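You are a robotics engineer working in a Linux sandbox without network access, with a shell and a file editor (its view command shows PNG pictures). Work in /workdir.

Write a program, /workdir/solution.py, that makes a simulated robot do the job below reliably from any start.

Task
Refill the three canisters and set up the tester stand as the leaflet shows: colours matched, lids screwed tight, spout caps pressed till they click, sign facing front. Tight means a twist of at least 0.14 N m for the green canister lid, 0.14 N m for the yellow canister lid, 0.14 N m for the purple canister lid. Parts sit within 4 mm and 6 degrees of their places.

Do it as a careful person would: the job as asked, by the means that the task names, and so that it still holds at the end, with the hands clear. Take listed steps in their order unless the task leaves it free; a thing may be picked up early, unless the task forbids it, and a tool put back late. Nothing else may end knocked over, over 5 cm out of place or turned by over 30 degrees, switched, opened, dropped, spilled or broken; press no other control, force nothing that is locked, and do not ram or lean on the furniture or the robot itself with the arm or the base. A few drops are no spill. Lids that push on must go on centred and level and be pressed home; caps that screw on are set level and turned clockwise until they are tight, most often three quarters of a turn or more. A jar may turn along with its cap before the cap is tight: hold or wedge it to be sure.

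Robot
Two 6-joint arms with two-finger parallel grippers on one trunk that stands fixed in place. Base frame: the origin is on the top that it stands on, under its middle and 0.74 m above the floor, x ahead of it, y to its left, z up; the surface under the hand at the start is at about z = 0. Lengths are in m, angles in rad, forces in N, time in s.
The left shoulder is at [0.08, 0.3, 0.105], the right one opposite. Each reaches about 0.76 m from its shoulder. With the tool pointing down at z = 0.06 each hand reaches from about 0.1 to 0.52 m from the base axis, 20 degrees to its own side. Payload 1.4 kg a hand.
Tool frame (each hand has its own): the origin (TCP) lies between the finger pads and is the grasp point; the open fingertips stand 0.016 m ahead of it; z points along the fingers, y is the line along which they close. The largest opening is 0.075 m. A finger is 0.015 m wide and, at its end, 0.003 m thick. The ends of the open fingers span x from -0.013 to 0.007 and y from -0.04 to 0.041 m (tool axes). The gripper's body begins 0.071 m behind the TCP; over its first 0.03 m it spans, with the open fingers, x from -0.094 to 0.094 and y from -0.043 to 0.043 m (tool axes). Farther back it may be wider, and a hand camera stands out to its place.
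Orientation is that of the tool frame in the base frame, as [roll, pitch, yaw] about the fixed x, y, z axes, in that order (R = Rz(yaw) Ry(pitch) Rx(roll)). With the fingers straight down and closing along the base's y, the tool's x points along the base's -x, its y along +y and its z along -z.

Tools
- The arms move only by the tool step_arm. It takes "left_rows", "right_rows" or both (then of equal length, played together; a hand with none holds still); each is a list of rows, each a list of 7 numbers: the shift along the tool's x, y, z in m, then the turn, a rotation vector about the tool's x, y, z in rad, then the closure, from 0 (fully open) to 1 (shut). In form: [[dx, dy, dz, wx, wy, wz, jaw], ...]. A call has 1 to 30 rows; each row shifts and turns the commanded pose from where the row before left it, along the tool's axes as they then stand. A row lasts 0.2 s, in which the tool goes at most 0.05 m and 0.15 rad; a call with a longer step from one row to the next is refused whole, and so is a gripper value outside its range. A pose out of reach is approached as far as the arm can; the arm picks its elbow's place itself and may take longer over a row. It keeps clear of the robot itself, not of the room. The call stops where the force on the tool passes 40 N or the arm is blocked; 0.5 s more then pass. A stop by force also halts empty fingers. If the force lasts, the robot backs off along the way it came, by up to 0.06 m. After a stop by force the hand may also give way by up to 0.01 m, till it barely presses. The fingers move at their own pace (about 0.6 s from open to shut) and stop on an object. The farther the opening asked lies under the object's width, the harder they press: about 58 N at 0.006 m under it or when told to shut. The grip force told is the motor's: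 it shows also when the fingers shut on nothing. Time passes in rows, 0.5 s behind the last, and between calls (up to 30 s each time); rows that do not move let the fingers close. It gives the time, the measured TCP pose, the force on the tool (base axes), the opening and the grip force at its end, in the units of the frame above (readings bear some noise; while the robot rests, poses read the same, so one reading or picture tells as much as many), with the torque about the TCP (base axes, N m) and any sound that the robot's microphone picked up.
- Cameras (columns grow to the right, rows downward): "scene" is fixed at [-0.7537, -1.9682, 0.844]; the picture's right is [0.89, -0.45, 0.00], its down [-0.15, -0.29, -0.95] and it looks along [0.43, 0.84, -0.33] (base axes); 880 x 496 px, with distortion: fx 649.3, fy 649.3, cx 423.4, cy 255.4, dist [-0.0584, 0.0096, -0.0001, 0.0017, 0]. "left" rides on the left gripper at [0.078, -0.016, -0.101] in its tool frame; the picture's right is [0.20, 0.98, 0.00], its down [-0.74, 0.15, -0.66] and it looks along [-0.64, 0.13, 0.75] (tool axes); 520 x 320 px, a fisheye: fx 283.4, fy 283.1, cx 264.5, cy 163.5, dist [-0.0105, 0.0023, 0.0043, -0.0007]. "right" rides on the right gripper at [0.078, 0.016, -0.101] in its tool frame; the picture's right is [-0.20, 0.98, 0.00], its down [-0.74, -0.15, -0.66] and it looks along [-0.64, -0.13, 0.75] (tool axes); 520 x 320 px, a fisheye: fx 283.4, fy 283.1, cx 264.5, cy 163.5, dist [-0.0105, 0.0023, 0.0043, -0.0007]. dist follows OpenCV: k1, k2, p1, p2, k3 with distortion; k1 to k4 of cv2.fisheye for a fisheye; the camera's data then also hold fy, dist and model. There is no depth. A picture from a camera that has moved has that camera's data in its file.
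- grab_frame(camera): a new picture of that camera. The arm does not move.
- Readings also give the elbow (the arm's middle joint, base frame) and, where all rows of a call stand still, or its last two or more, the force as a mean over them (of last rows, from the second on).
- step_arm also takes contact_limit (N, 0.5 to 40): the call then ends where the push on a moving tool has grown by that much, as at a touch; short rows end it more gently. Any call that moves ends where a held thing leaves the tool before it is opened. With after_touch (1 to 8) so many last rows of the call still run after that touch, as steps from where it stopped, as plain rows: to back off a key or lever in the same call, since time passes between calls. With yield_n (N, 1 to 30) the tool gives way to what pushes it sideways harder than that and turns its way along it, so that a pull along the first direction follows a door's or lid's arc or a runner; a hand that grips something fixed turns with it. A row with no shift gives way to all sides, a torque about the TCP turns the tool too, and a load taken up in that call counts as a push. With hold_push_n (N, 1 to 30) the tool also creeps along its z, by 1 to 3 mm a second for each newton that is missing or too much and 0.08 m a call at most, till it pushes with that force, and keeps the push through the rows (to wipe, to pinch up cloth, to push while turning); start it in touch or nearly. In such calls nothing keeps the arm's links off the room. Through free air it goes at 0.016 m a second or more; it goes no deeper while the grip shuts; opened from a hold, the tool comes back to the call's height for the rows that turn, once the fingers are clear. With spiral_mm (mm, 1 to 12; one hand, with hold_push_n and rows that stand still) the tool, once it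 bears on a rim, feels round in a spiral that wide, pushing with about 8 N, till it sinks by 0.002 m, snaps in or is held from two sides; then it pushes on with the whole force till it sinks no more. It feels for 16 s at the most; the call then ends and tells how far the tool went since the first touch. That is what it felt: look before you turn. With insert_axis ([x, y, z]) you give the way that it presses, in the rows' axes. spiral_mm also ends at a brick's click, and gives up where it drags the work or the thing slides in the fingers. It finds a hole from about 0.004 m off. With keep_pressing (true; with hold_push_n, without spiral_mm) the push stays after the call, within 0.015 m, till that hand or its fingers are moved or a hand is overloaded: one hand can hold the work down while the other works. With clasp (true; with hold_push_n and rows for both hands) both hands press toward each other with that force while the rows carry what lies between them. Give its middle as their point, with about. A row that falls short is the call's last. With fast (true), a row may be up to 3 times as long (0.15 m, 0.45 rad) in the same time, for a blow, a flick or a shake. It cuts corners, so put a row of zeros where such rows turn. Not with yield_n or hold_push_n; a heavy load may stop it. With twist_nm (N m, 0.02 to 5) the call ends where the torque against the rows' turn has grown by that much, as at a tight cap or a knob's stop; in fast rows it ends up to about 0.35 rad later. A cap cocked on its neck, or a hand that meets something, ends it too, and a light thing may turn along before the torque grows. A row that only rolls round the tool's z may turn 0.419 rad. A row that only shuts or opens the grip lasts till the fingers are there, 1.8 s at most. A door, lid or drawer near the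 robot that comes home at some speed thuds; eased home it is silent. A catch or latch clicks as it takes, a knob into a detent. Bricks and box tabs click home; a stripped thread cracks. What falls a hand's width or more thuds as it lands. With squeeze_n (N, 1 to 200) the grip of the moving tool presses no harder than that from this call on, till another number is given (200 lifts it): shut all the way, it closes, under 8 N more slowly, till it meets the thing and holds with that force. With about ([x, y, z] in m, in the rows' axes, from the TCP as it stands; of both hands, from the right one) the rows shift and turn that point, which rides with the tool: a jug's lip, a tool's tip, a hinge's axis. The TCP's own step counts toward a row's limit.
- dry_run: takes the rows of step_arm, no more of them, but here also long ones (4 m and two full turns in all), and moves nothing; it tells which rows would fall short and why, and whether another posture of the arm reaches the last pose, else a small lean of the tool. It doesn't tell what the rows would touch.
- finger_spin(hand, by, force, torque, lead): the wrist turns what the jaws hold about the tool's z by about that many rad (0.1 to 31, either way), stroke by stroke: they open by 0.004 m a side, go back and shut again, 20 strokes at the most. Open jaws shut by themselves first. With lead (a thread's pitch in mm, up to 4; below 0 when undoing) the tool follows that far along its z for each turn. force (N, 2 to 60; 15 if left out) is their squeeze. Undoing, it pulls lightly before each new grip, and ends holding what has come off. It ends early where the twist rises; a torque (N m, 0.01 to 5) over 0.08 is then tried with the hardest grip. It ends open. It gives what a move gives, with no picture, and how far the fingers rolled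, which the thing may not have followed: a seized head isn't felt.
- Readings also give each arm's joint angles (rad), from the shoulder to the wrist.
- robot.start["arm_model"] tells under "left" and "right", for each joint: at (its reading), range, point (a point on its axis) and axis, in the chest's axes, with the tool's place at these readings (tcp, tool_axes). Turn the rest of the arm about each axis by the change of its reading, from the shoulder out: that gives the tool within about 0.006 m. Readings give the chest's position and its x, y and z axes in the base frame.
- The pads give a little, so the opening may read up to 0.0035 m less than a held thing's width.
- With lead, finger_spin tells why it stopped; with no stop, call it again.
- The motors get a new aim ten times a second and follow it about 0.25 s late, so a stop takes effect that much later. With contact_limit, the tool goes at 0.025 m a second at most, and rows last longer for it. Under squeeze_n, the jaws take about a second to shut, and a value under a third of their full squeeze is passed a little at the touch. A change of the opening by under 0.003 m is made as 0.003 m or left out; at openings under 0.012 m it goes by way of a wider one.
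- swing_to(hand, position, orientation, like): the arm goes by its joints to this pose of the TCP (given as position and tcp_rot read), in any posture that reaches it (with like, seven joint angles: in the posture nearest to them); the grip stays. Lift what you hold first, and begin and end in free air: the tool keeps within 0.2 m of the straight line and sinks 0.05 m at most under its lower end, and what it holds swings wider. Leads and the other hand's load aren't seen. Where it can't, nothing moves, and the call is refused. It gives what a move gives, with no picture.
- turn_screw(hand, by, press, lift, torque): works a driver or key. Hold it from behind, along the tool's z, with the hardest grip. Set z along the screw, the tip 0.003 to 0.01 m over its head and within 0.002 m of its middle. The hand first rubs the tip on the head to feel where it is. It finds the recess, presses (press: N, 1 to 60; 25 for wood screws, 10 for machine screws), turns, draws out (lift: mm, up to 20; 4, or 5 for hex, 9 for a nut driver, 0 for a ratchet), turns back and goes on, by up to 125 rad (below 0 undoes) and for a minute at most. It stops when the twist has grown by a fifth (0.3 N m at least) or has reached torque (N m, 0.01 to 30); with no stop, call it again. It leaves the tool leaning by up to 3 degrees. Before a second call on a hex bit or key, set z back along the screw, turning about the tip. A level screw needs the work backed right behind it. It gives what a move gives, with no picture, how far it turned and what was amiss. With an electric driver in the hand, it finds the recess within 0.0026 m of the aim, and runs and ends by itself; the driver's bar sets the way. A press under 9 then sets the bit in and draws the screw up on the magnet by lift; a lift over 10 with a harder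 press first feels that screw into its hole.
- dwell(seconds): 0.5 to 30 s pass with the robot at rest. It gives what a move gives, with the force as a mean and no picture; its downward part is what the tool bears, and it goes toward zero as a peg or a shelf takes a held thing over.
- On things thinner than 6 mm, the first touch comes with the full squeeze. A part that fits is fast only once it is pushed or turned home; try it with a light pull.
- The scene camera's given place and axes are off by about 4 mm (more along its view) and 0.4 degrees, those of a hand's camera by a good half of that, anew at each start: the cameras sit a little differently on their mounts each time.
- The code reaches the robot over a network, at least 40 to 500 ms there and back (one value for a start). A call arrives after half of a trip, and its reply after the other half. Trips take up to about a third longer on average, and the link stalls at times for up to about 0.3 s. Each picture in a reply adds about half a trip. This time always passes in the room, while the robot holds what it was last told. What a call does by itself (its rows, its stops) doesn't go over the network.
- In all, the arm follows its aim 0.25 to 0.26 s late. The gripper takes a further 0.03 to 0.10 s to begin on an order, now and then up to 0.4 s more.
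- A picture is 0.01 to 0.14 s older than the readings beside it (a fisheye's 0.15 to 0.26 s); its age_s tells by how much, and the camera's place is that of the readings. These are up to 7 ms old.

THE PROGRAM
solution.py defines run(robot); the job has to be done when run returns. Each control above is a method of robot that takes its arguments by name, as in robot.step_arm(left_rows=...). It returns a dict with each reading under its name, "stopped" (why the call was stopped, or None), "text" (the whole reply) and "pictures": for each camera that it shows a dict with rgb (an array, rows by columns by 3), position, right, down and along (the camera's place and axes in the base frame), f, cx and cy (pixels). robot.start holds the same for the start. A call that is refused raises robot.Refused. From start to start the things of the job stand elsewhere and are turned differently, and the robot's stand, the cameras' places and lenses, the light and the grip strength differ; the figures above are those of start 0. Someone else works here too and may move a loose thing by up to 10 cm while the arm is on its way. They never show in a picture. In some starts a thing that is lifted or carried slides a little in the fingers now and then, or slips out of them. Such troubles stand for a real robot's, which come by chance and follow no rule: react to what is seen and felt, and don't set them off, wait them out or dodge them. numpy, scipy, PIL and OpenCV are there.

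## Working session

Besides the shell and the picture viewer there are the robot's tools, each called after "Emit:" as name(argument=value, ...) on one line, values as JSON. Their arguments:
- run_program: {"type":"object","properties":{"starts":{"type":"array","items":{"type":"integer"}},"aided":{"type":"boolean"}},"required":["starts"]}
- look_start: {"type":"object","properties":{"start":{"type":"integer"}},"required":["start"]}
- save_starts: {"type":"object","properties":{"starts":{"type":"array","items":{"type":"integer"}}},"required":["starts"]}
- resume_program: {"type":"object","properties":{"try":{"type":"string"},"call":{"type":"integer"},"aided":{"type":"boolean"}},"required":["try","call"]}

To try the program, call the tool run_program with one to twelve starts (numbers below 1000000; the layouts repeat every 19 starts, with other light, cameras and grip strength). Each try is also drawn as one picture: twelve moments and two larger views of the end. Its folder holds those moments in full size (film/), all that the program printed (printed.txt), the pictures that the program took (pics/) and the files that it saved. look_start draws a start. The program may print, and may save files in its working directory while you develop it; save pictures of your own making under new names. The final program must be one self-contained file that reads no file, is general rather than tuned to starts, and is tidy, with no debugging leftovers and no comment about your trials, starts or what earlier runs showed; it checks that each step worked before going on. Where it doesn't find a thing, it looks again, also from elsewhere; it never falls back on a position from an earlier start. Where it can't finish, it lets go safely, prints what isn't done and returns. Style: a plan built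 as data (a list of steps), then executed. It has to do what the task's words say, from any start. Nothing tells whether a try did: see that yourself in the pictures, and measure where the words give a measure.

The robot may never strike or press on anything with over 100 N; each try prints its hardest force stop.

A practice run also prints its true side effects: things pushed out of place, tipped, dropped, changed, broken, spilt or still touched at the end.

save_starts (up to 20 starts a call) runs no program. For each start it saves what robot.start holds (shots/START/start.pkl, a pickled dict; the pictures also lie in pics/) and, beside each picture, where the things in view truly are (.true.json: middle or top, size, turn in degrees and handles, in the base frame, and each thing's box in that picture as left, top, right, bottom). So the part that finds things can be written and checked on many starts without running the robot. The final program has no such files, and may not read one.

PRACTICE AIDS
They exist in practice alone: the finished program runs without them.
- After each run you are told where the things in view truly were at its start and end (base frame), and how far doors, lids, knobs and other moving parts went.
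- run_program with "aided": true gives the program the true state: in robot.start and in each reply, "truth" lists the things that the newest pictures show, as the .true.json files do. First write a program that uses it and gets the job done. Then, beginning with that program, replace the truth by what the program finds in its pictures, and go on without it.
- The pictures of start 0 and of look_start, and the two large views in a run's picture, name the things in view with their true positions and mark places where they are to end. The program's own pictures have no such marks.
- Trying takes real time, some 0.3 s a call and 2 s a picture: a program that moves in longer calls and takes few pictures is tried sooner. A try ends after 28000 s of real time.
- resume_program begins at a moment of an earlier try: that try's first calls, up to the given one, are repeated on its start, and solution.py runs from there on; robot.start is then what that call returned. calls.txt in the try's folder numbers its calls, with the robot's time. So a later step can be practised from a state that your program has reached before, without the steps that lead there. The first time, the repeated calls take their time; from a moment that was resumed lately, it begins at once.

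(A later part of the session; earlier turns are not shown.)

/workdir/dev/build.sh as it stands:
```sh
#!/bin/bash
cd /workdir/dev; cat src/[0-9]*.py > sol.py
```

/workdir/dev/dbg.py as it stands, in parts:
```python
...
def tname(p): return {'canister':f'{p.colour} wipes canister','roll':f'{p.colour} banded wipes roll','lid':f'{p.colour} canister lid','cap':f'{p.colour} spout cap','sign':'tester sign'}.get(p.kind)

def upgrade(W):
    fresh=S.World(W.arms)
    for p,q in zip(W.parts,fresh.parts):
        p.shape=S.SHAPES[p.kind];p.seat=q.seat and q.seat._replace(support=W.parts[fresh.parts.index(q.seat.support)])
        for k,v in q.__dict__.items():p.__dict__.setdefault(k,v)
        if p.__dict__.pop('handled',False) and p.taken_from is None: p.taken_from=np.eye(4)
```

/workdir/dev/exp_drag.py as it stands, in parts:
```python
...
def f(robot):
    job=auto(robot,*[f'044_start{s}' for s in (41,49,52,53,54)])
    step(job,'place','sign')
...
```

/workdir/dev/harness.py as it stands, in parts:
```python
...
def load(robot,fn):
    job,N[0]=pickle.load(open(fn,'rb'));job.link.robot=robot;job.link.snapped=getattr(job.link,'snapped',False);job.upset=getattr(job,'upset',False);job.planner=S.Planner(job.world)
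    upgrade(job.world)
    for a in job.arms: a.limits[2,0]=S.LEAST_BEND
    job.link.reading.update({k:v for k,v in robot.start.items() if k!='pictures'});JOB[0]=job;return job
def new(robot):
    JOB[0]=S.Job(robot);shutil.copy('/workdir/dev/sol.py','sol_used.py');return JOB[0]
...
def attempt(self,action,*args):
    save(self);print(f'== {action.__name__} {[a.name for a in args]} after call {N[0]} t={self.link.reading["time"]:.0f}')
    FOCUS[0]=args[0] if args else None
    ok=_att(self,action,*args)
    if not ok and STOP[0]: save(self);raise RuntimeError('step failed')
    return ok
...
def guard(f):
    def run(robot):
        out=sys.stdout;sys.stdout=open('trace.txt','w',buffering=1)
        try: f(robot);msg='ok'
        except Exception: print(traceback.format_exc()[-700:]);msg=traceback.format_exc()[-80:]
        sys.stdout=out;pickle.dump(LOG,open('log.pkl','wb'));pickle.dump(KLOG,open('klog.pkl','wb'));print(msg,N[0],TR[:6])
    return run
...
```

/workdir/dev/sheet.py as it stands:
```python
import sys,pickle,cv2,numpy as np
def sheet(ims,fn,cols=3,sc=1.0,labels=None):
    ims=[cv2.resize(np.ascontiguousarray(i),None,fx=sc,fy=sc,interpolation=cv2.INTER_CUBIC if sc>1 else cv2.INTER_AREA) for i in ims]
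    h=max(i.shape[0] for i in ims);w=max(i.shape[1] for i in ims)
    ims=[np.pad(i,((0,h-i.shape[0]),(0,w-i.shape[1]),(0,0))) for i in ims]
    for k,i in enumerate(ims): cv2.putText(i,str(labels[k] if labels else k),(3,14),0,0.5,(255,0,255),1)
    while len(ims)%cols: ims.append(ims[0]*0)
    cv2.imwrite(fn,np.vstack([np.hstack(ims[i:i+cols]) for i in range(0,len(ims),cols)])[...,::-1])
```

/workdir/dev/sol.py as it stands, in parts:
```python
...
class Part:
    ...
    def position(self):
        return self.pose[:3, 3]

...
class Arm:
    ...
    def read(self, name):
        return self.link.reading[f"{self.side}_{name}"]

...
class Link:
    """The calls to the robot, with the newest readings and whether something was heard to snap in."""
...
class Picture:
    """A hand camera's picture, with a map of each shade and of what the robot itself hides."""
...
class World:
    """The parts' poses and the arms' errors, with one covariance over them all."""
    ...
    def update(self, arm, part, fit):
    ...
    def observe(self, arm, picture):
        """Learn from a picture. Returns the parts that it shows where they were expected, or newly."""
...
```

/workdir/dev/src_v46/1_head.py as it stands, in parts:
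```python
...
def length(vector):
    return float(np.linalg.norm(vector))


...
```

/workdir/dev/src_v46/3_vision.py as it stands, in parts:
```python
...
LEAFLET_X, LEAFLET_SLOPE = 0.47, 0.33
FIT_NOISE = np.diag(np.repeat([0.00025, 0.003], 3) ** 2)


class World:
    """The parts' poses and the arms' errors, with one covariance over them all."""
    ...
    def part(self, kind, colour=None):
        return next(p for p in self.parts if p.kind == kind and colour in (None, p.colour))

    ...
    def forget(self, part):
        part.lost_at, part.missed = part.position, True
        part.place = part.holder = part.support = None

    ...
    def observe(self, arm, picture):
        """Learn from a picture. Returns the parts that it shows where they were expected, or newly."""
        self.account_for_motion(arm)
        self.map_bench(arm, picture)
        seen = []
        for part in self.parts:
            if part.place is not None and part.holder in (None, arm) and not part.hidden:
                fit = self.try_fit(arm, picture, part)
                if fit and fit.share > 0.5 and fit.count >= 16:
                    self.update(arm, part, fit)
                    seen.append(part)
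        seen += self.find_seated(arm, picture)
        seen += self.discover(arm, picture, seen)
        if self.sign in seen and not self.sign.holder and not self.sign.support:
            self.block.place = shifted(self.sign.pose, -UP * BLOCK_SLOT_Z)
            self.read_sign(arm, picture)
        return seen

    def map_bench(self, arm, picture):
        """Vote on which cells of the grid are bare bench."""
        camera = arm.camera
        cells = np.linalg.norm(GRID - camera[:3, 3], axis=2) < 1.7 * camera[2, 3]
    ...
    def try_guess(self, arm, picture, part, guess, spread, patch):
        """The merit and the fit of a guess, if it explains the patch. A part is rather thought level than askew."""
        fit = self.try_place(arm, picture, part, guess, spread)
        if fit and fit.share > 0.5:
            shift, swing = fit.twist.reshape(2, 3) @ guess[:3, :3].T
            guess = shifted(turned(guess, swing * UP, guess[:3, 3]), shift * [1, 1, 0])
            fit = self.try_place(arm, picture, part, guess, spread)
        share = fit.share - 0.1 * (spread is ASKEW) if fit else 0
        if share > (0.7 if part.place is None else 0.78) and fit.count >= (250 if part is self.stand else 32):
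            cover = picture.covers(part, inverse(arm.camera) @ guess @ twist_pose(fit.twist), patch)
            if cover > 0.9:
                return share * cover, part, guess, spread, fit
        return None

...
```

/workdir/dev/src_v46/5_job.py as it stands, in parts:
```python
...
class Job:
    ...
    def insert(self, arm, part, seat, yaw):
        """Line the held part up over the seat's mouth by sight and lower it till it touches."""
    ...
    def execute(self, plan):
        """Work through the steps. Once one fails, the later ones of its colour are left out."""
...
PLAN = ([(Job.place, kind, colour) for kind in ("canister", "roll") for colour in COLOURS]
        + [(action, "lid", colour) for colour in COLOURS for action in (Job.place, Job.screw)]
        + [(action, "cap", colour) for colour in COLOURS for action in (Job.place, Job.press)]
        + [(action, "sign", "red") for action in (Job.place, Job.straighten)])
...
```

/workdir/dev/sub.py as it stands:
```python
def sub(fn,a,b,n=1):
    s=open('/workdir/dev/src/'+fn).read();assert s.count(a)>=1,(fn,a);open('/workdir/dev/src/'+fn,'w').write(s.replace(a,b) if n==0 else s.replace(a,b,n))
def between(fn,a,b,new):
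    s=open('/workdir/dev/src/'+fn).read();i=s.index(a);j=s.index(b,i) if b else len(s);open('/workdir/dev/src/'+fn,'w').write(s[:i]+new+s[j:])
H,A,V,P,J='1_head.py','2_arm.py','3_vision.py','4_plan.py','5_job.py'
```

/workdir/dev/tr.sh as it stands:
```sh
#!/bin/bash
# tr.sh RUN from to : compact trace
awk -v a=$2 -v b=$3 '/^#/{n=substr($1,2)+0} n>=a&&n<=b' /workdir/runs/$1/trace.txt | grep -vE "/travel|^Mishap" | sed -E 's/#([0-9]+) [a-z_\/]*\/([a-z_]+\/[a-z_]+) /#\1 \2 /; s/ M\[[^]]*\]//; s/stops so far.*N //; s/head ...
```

View /workdir/pics/a.png

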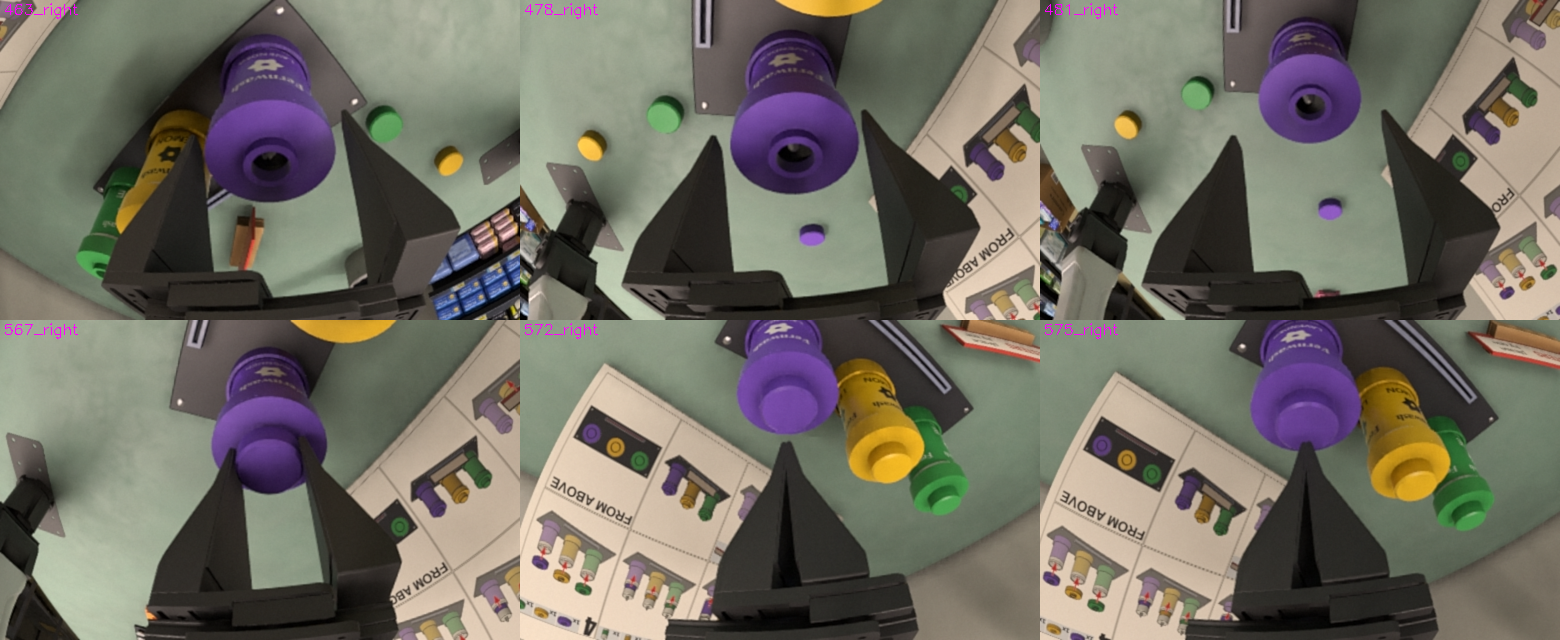

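View /workdir/pics/rolls.png

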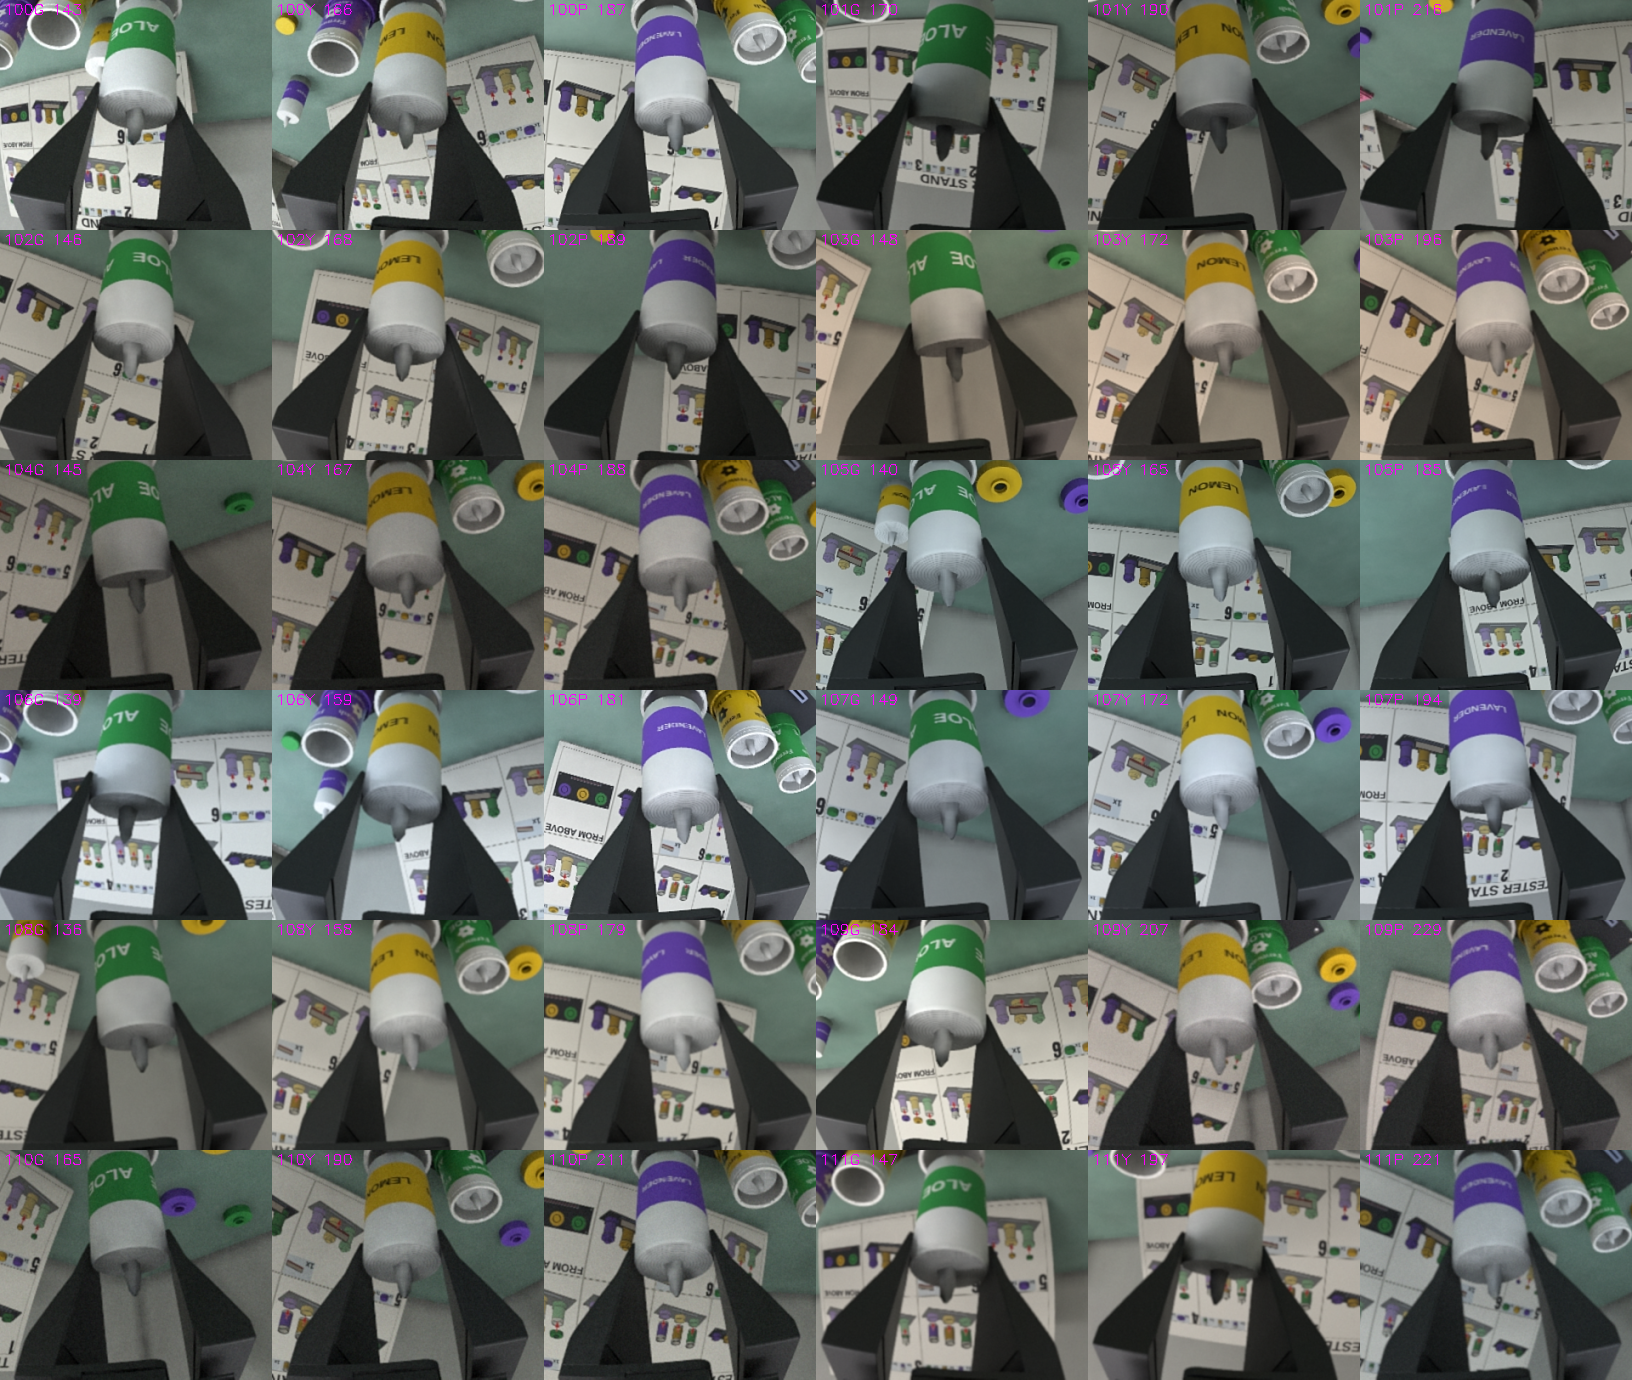

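```bash
cd /workdir/dev; ./tr.sh 055_start63 195 206 170; cat > where.py <<'EOF'
import sys,glob,json,numpy as np
def tcp(j,side):
    s=1 if side=='left' else -1
    M=np.array([[.2*s,.98,0],[-.74,.15*s,-.66],[-.64,.13*s,.75]]).T
    C=np.array([j['right'],j['down'],j['along']]).T
    return np.array(j['position'])-C@np.linalg.inv(M)@[.078,-.016*s,-.101]
for n,a,b in ((101,218,262),(107,120,150),(109,380,450),(111,150,200),(111,480,545)):
    d=f'/workdir/runs/056_start{n}'
    fs=sorted(glob.glob(d+'/pics/*_left.png')+glob.glob(d+'/pics/*_right.png'),key=lambda p:int(p.split('/')[-1].split('_')[0]))
    print(n,' '.join(f"{f.split('/')[-1][:5]}{np.round(tcp(json.load(open(f[:-3]+'json')),f.split('_')[-1][:-4])*1e3).astype(int).tolist()}".replace(' ','') for f in fs if a<=int(f.split('/')[-1][:3])<=b))
EOF
python3 where.py
```

```text
#195 let_go/set_gap 1 l p[337.1 -11.4 124.2] F[ 3. -3. 2.] g58.1/0.0 
#196 rise/move 2 l p[334.5 -10.5 192.9] F[-4. 4. -5.] g58.1/0.0 
#197 look l d1.0/0.23 [ycan pcan ycap pcap] seat[-0. -0. -0.] tilt[ 0. -0.] true[0.335, -0.015, 0.061] tilt0
== place ['green lid'] after call 197 t=337
#199 look l d0.8/0.18 [ylid plid glid] true[0.176, 0.398, 0.012] tilt0
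!! TROUBLE the green lid is not where it was
#200 attempt/recover dwell {'seconds': 0.5} l p[199. 451.4 66.9] F[2. 0. 0.] g75.0/0.0 
#200 attempt/recover dwell {'seconds': 0.5} r p[ 313.3 -322.8 415.4] F[0. 1. 0.] g58.1/0.1 
#201 attempt/recover 1 l p[199.7 450.6 66.5] F[-0. 0. 1.] g75.0/0.0 
#202 rise/move 2 l p[200.2 451.2 122.3] F[-1. 1. -2.] g75.0/0.0 
#204 look l d0.5/0.07 [glid plid] true[0.176, 0.398, 0.012] tilt0
#205 approach/move 2 l p[178.3 396.7 23.7] F[ 0. -0. 2.] g75.0/0.0 
#206 steer/move 1 l p[178.1 397.3 18.1] F[ 1. -1. 2.] g75.0/0.1 
101 219_l[338,-9,187] 223_l[337,-9,126] 226_l[337,-7,192] 229_l[200,456,67] 232_l[193,455,18] 235_l[191,452,58] 237_l[336,172,142] 240_l[332,171,128] 245_l[333,168,116] 247_l[333,168,114] 250_l[331,174,147] 252_l[337,172,167] 257_l[287,204,210] 260_l[335,170,166]
107 122_l[330,-167,91] 126_l[331,-167,143] 130_r[429,-227,158] 135_r[292,-205,211] 137_r[418,-226,148] 141_r[426,-230,85] 146_r[420,-229,137] 149_r[329,35,210]
109 381_l[340,35,109] 383_l[335,33,107] 398_l[339,35,106] 401_l[333,36,158] 403_l[290,333,67] 406_l[285,336,16] 410_l[284,338,57] 413_l[337,-57,136] 416_l[336,-62,130] 418_l[335,-63,123] 420_l[336,-62,120] 423_l[335,-51,126] 427_r[339,-68,169] 432_r[233,-124,213] 434_r[334,-67,166] 438_r[338,-67,113] 442_r[340,-66,119]
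111 150_l[333,180,186] 154_l[330,177,120] 157_l[327,177,182] 160_l[290,282,140] 165_l[304,301,210] 167_l[286,207,210] 170_l[245,243,279] 172_l[279,394,210] 174_l[207,177,279] 177_l[345,315,338] 179_l[330,201,338] 182_r[155,-70,217] 186_l[123,38,141] 190_l[118,42,75] 195_l[114,45,133] 197_l[333,88,195] 199_l[336,86,184]
111 487_r[333,-4,112] 490_r[337,-12,160] 494_l[364,-115,54] 501_r[293,-204,216] 503_r[236,-126,212] 506_l[296,-130,57] 509_l[294,-132,13] 514_l[289,-123,36] 519_l[336,171,153] 522_l[334,174,137] 525_l[335,172,125] 528_l[333,172,155] 531_l[341,172,163] 534_l[336,176,142] 543_r[239,-214,53]
```

```bash
cd /workdir/dev; python3 -c "
import cv2
from sheet import sheet
n=[(101,'250_left'),(101,'252_left'),(101,'257_left'),(107,'130_right'),(107,'137_right'),(109,'423_left'),(109,'427_right'),(109,'434_right'),(111,'160_left'),(111,'186_left'),(111,'494_left'),(111,'506_left')]
sheet([cv2.imread(f'/workdir/runs/056_start{s}/pics/{k}.png')[...,::-1] for s,k in n],'../pics/a.png',3,1,[f'{s} {k}' for s,k in n])"
```

```text
(no output)
```

View /workdir/pics/a.png

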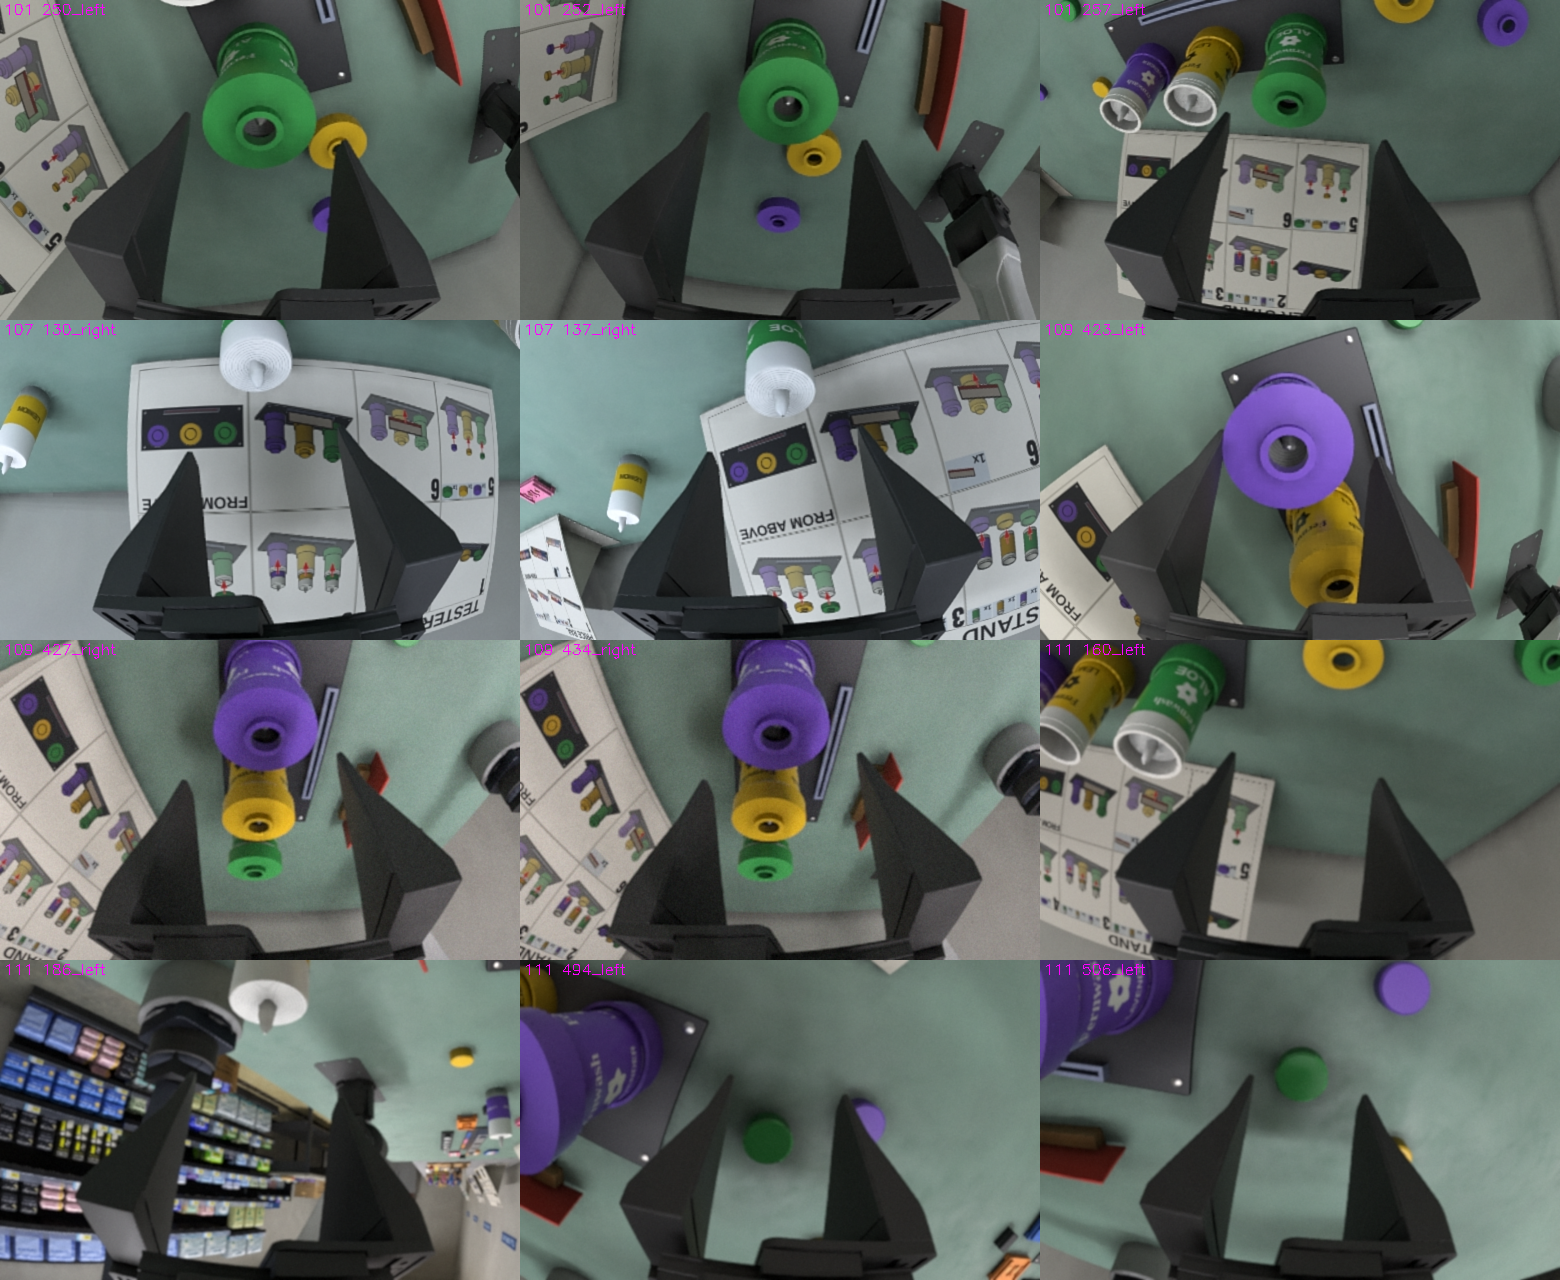

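```bash
cd /workdir; cp solution.py dev/final_v46.py; cat > solution.py <<'EOF'
import sys;sys.path.insert(0,'/workdir/dev')
from harness import *
def f(robot):
    job=new(robot);job.attempt(S.Job.survey);job.execute(S.PLAN[:5])
run=guard(f)
EOF
```

```text
(no output)
```

Emit:
run_program(starts=[111], aided=true)

```text
start 111: the program ran to its end; ended at 268 s after 177 calls; force stops 0; side effects: none; picture: runs/057_start111/film.png
truly, at the start (base frame, m): green wipes canister middle [0.475, 0.359, 0.05], turned -87.0 degrees; green banded wipes roll middle [0.165, -0.062, 0.051], turned -18.0 degrees; yellow wipes canister middle [0.41, 0.502, 0.05], turned -30.0 degrees; yellow banded wipes roll middle [0.114, 0.032, 0.051], turned -176.0 degrees; purple wipes canister middle [0.378, 0.325, 0.05], turned -22.0 degrees; purple banded wipes roll middle [0.313, -0.384, 0.051], turned 125.0 degrees; tester sign middle [0.19, 0.068, 0.028], turned -82.0 degrees; green canister lid middle [0.216, 0.469, 0.012], turned -96.0 degrees; green spout cap middle [0.36, -0.124, 0.007], turned -9.0 degrees; yellow canister lid middle [0.292, 0.302, 0.012], turned -102.0 degrees; yellow spout cap middle [0.235, -0.222, 0.007], turned -5.0 degrees; purple canister lid middle [0.173, 0.279, 0.012], turned -91.0 degrees; purple spout cap middle [0.359, -0.184, 0.007], turned -62.0 degrees; black end cap middle [0.315, -0.475, 0.009], turned -98.0 degrees; tester stand leaflet middle [0.571, 0.05, 0.133], turned -95.0 degrees; pink label back middle [0.44, -0.575, 0.009], turned -96.0 degrees
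truly, at the end (base frame, m): green wipes canister middle [0.336, 0.175, 0.056], turned -133.0 degrees; green banded wipes roll middle [0.335, 0.175, 0.061], turned 41.0 degrees; yellow wipes canister middle [0.336, 0.08, 0.056], turned -88.0 degrees; yellow banded wipes roll middle [0.336, 0.08, 0.061], turned -57.0 degrees; purple wipes canister middle [0.336, -0.014, 0.056], turned -68.0 degrees; purple banded wipes roll middle [0.313, -0.384, 0.051], turned 125.0 degrees; tester sign middle [0.19, 0.068, 0.028], turned -82.0 degrees; green canister lid middle [0.216, 0.469, 0.012], turned -96.0 degrees; green spout cap middle [0.36, -0.124, 0.007], turned -9.0 degrees; yellow canister lid middle [0.292, 0.302, 0.012], turned -102.0 degrees; yellow spout cap middle [0.235, -0.222, 0.007], turned -5.0 degrees; purple canister lid middle [0.173, 0.279, 0.012], turned -91.0 degrees; purple spout cap middle [0.359, -0.184, 0.007], turned -62.0 degrees; black end cap middle [0.315, -0.475, 0.009], turned -98.0 degrees
ok 177 ['134:the yellow roll is not where it was']
```

```bash
cd /workdir; cp dev/final_v46.py solution.py; cd dev; cat > jumps.py <<'EOF'
"""every relocation of a part between consecutive snapshots, against the truth"""
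from dbg import *
import sys,glob,harness
for d in sorted(sum((glob.glob(f'/workdir/runs/{r}*') for r in sys.argv[1:]),[])):
    prev={};pn=None;out=[]
    for f in sorted(glob.glob(d+'/snap/*.pkl')):
        W,arm,data,T=pickle.load(open(f,'rb'));n=int(f[-8:-4])
        for p in W.parts:
            pos=None if p.place is None or p.holder else p.position
            old=prev.get(p.name)
            t=T.get(tname(p)) if p.kind!='stand' else None
            if pos is not None and not p.handled and t and (old is None or S.length(old-pos)>.025):
                err=S.length(pos[:2]-t['centre'][:2])
                if err>.04: out.append(f"#{pn} {p.name} {'new' if old is None else 'jump'} {pos[:2].round(3)} true {t['centre'][:2]}")
            prev[p.name]=pos
        pn=n
    print(d.split('/')[-1],out,flush=True)
EOF
python3 jumps.py 057 055 054 053
```

```text
053_start55 []
053_start56 ['#366 purple lid jump [0.26  0.398] true [0.216, 0.364]']
053_start57 []
053_start58 []
053_start59 []
053_start60 []
053_start61 []
053_start62 []
053_start63 []
053_start64 []
053_start65 []
053_start66 []
054_start67 []
054_start68 []
054_start69 ['#5 yellow roll new [0.184 0.121] true [0.504, -0.48]']
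054_start70 []
054_start71 []
054_start72 []
054_start73 ['#7 yellow roll new [0.289 0.287] true [0.114, 0.032]']
054_start74 []
054_start75 []
054_start76 []
054_start77 []
054_start78 []
055_start55 []
055_start57 []
055_start58 []
055_start60 []
055_start61 []
055_start63 []
055_start66 []
055_start70 []
055_start72 []
055_start74 []
055_start76 []
055_start77 []
057_start111 ['#7 yellow roll new [0.296 0.287] true [0.114, 0.032]']
```

```bash
cd /workdir/dev; grep -E "^#[0-9]+ look" ../runs/057_start111/trace.txt | head -17 | cut -c1-120; echo;  grep -E "^#[0-9]+ look" ../runs/054_start73/trace.txt | head -17 | cut -c1-120; python3 -c "
import cv2
from sheet import sheet
n=[('057_start111',7),('054_start73',7),('054_start69',5),('053_start56',366)]
sheet([cv2.imread(f'/workdir/runs/{s}/ov/{k:04d}.jpg')[...,::-1] for s,k in n],'../pics/a.png',2,.9,[f'{s} {k}' for s,k in n])"
```

```text
#5 look l d12.0/3.04 [gcap sta]
#7 look l d6.4/0.53 [ sta yrol pcan rsig]
#9 look l d3.5/1.07 [pcan glid]
#11 look l d6.4/1.32 [ sta pcan gcap rsig grol gcan ycap pcap]
#13 look l d3.3/0.48 [ sta gcan pcan ycan]
#15 look l d2.6/0.59 [gcan ycan pcan]
#17 look l d1.7/0.12 [glid gcan ycan pcan]
#19 look l d3.9/0.55 [ sta pcan grol yrol gcap rsig plid]
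#23 look l d2.5/0.70 [ sta plid gcan ycan pcan ylid]
#25 look l d0.9/0.52 []
#28 look r d12.1/2.69 [ sta grol gcap pcap rsig]
#30 look r d6.4/1.07 [ sta grol gcap ycap pcap rsig prol]
#32 look r d2.3/0.53 [prol gcap ycap pcap]
#34 look r d0.3/0.09 []
#36 look r d4.0/0.84 [prol]
#38 look r d4.5/1.60 [ sta ylid plid grol prol gcap pcap rsig]
#40 look r d1.5/1.24 [ sta prol gcap pcap]

#5 look l d13.5/2.87 [gcap sta]
#7 look l d7.7/0.98 [ sta grol gcan yrol ycan pcan rsig]
#9 look l d6.9/0.61 [gcan ycan pcan glid]
#11 look l d12.1/1.48 [ sta gcan pcan grol gcap rsig ycap pcap]
#13 look l d4.9/0.63 [gcan ycan pcan]
#15 look l d6.0/0.04 [gcan ycan pcan]
#17 look l d2.9/0.74 [glid gcan ycan pcan plid]
#19 look l d3.9/0.34 [ sta plid pcan grol yrol gcap rsig]
#23 look l d4.6/1.52 [ sta plid gcan ycan pcan ylid]
#25 look l d1.4/0.75 []
#28 look r d12.5/3.30 [ sta grol gcap pcap rsig]
#30 look r d6.8/0.98 [ sta grol gcap ycap rsig yrol prol]
#32 look r d6.8/0.57 [prol gcap ycap pcap]
#34 look r d0.3/0.14 []
#36 look r d4.2/0.48 [prol]
#38 look r d5.3/0.85 [ sta ylid plid grol yrol prol gcap pcap rsig]
#40 look r d0.8/0.60 [ sta prol gcap pcap]
```

View /workdir/pics/a.png

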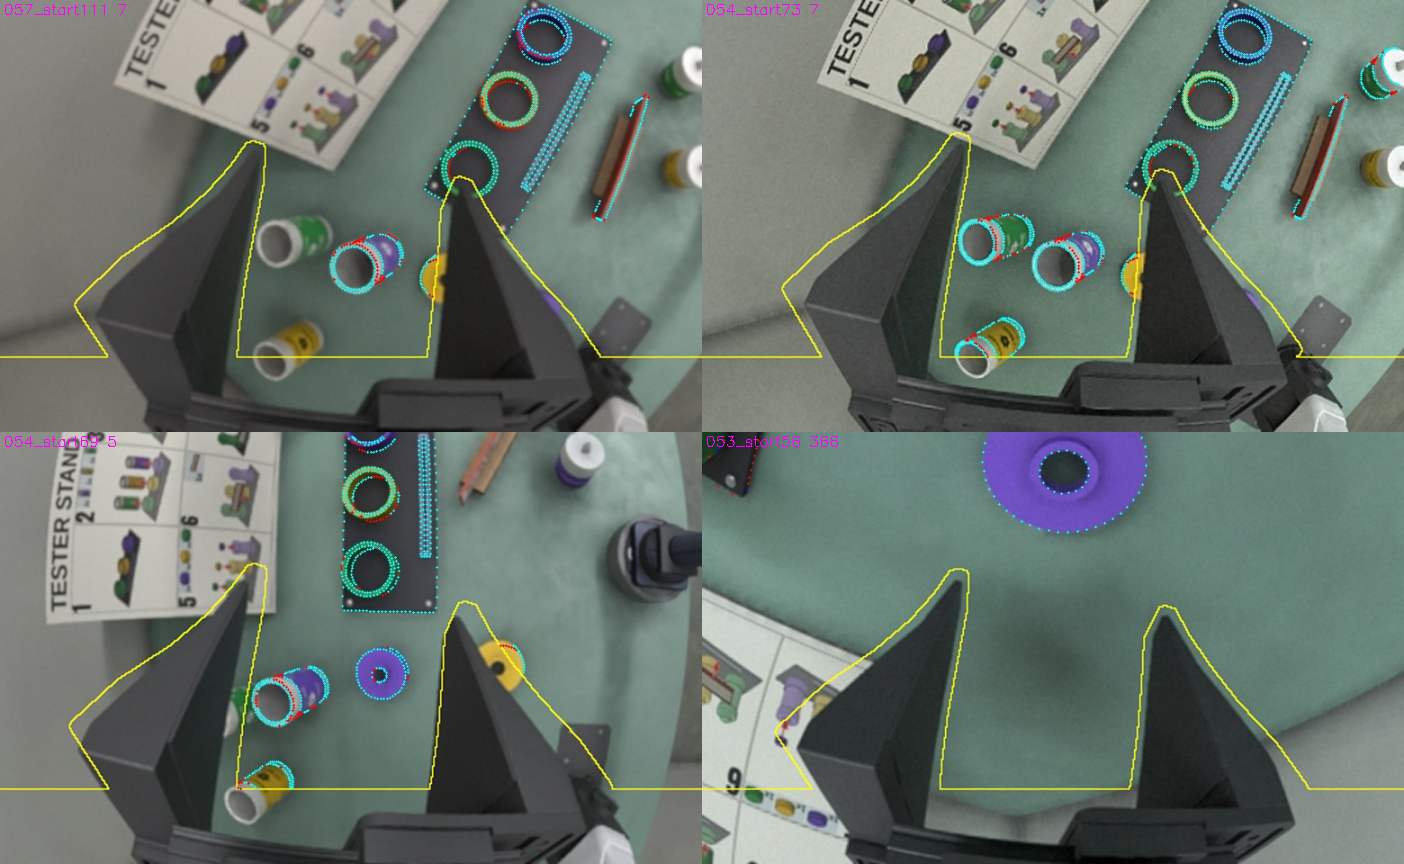

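```bash
cd /workdir/dev; cat > resurvey.py <<'EOF'
"""replay the surveys of traced runs with the present sol.py"""
from dbg import *
import sys,glob,re
S.Link.__getstate__=lambda s:s.__dict__
tg=S.World.try_guess;LOG=[]
def try_guess(self,arm,pic,part,guess,spread,patch):
    r=tg(self,arm,pic,part,guess,spread,patch)
    if r: LOG.append((part,r))
    return r
S.World.try_guess=try_guess
stats={}
for d in sorted(sum((glob.glob(f'/workdir/runs/{r}*') for r in sys.argv[1:]),[])):
    end=int(re.search(r"== place \['green canister'\] after call (\d+)",open(d+'/trace.txt').read()).group(1))
    fs=[f for f in sorted(glob.glob(d+'/snap/*.pkl')) if int(f[-8:-4])<=end][:17]
    snaps=[pickle.load(open(f,'rb')) for f in fs];T={}
    for s in snaps: T.update(s[3])
    W=snaps[0][0];upgrade(W);ev=[]
    def off(p):
        t=T.get(tname(p)) if p.kind!='stand' else None
        return t and p.place is not None and S.length(p.position[:2]-t['centre'][:2])>.04
    for f,(W2,a2,data,_) in zip(fs,snaps):
        arm=next(a for a in W.arms if a.side==a2.side);arm.link.reading=a2.link.reading;LOG.clear()
        seen=W.observe(arm,S.Picture(data,arm,W.arms))
        for p,r in LOG:
            if p in seen: stats.setdefault((p.kind,bool(off(p))),[]).append(r[-1].count)
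        ev+=[f'#{f[-6:-4]} {p.name}' for p in seen if off(p)]
    print(d[-12:],'phantom',ev,'END unknown',[p.name for p in W.parts if p.place is None],'wrong',[p.name for p in W.parts if off(p)],flush=True)
for k,v in sorted(stats.items()): print(k,len(v),np.percentile(v,[0,5,25,50,100]))
EOF
time python3 resurvey.py 057 055 054 053 | grep -v "phantom \[\] END unknown \[\] wrong \[\]"
```

```text
/053_start56 phantom [] END unknown ['purple cap'] wrong []
/054_start69 phantom ['#05 yellow roll'] END unknown [] wrong []
/054_start73 phantom ['#07 yellow roll', '#19 yellow roll'] END unknown [] wrong []
/054_start75 phantom [] END unknown ['purple cap'] wrong []
/055_start70 phantom [] END unknown ['yellow canister'] wrong []
057_start111 phantom ['#07 yellow roll', '#19 yellow roll'] END unknown [] wrong ['yellow roll']
('canister', False) 110 [ 32.   50.9  99.5 129.  152. ]
('cap', False) 109 [37.  46.4 58.  65.  71. ]
('lid', False) 113 [32.  33.6 48.  66.  90. ]
('roll', False) 110 [ 32.    42.45  79.25  96.   122.  ]
('roll', True) 3 [33.  33.1 33.5 34.  36. ]
('sign', False) 38 [ 45.    47.    63.25  72.   106.  ]
('stand', False) 46 [287.   287.75 316.25 439.   566.  ]
real	1m38.112s
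user	1m38.256s
sys	0m0.488s
```

```bash
cd /workdir/dev; cmp ../solution.py final_v46.py && diff -rq src src_v46 && echo clean; cat > e4.py <<'EOF'
from sub import *
sub(V,'''                    self.update(arm, part, fit)
                    found.append(part)
        return found

    def find_seated''','''                    self.update(arm, part, fit)
                    self.evict(part, options)
                    found.append(part)
        return found

    def evict(self, part, rivals):
        """Forget those of the rivals that were thought to stand where this part does."""
        for rival in rivals:
            if rival is not part and rival.place is not None and length(rival.position - part.position) < 0.025:
                self.forget(rival)

    def find_seated''')
EOF
python3 e4.py; ./build.sh; echo "evict only:"; python3 resurvey.py 057 054_start73 054_start69 | grep phantom
cat > e5.py <<'EOF'
from sub import *
sub(V,'fit.count >= (250 if part is self.stand else 32)','fit.count >= LEAST_POINTS[part.kind]')
sub(V,'''FIT_NOISE = np.diag(np.repeat([0.00025, 0.003], 3) ** 2)
''','''FIT_NOISE = np.diag(np.repeat([0.00025, 0.003], 3) ** 2)
# How many points of its outline must fit before a part counts as found. A sliver of one part may look like another.
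LEAST_POINTS = {"stand": 250, "canister": 48, "roll": 48, "lid": 32, "cap": 32, "sign": 32}
''')
EOF
python3 e5.py; ./build.sh; echo both:; python3 resurvey.py 057 055 054 053 | grep -v "phantom \[\] END unknown \[\] wrong \[\]"
```

```text
clean
evict only:
/054_start69 phantom ['#05 yellow roll'] END unknown [] wrong []
/054_start73 phantom ['#07 yellow roll', '#19 yellow roll'] END unknown [] wrong []
057_start111 phantom ['#07 yellow roll', '#19 yellow roll'] END unknown [] wrong []
both:
/053_start56 phantom [] END unknown ['purple cap'] wrong []
/054_start75 phantom [] END unknown ['purple cap'] wrong []
/055_start70 phantom [] END unknown ['yellow canister'] wrong []
/055_start77 phantom [] END unknown ['green roll'] wrong []
('canister', False) 110 [ 50.   66.  101.5 129.5 151. ]
('cap', False) 109 [37.  46.4 60.  65.  71. ]
('lid', False) 113 [32. 34. 51. 67. 90.]
('roll', False) 110 [ 48.    56.8   84.25  98.   122.  ]
('sign', False) 38 [ 45.    47.85  64.    72.   106.  ]
('stand', False) 46 [287.   287.75 316.25 439.   566.  ]
```

```bash
cd /workdir; cp -r dev/src dev/src_v47; cp dev/sol.py solution.py; cp solution.py dev/final_v47.py; diff dev/final_v46.py solution.py; python3 -c "import solution"
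```

```text
713a714,715
> # How many points of its outline must fit before a part counts as found. A sliver of one part may look like another.
> LEAST_POINTS = {"stand": 250, "canister": 48, "roll": 48, "lid": 32, "cap": 32, "sign": 32}
883a886
>                     self.evict(part, options)
886a890,895
>     def evict(self, part, rivals):
>         """Forget those of the rivals that were thought to stand where this part does."""
>         for rival in rivals:
>             if rival is not part and rival.place is not None and length(rival.position - part.position) < 0.025:
>                 self.forget(rival)
> 
915c924
<         if share > (0.7 if part.place is None else 0.78) and fit.count >= (250 if part is self.stand else 32):
---
>         if share > (0.7 if part.place is None else 0.78) and fit.count >= LEAST_POINTS[part.kind]:
```

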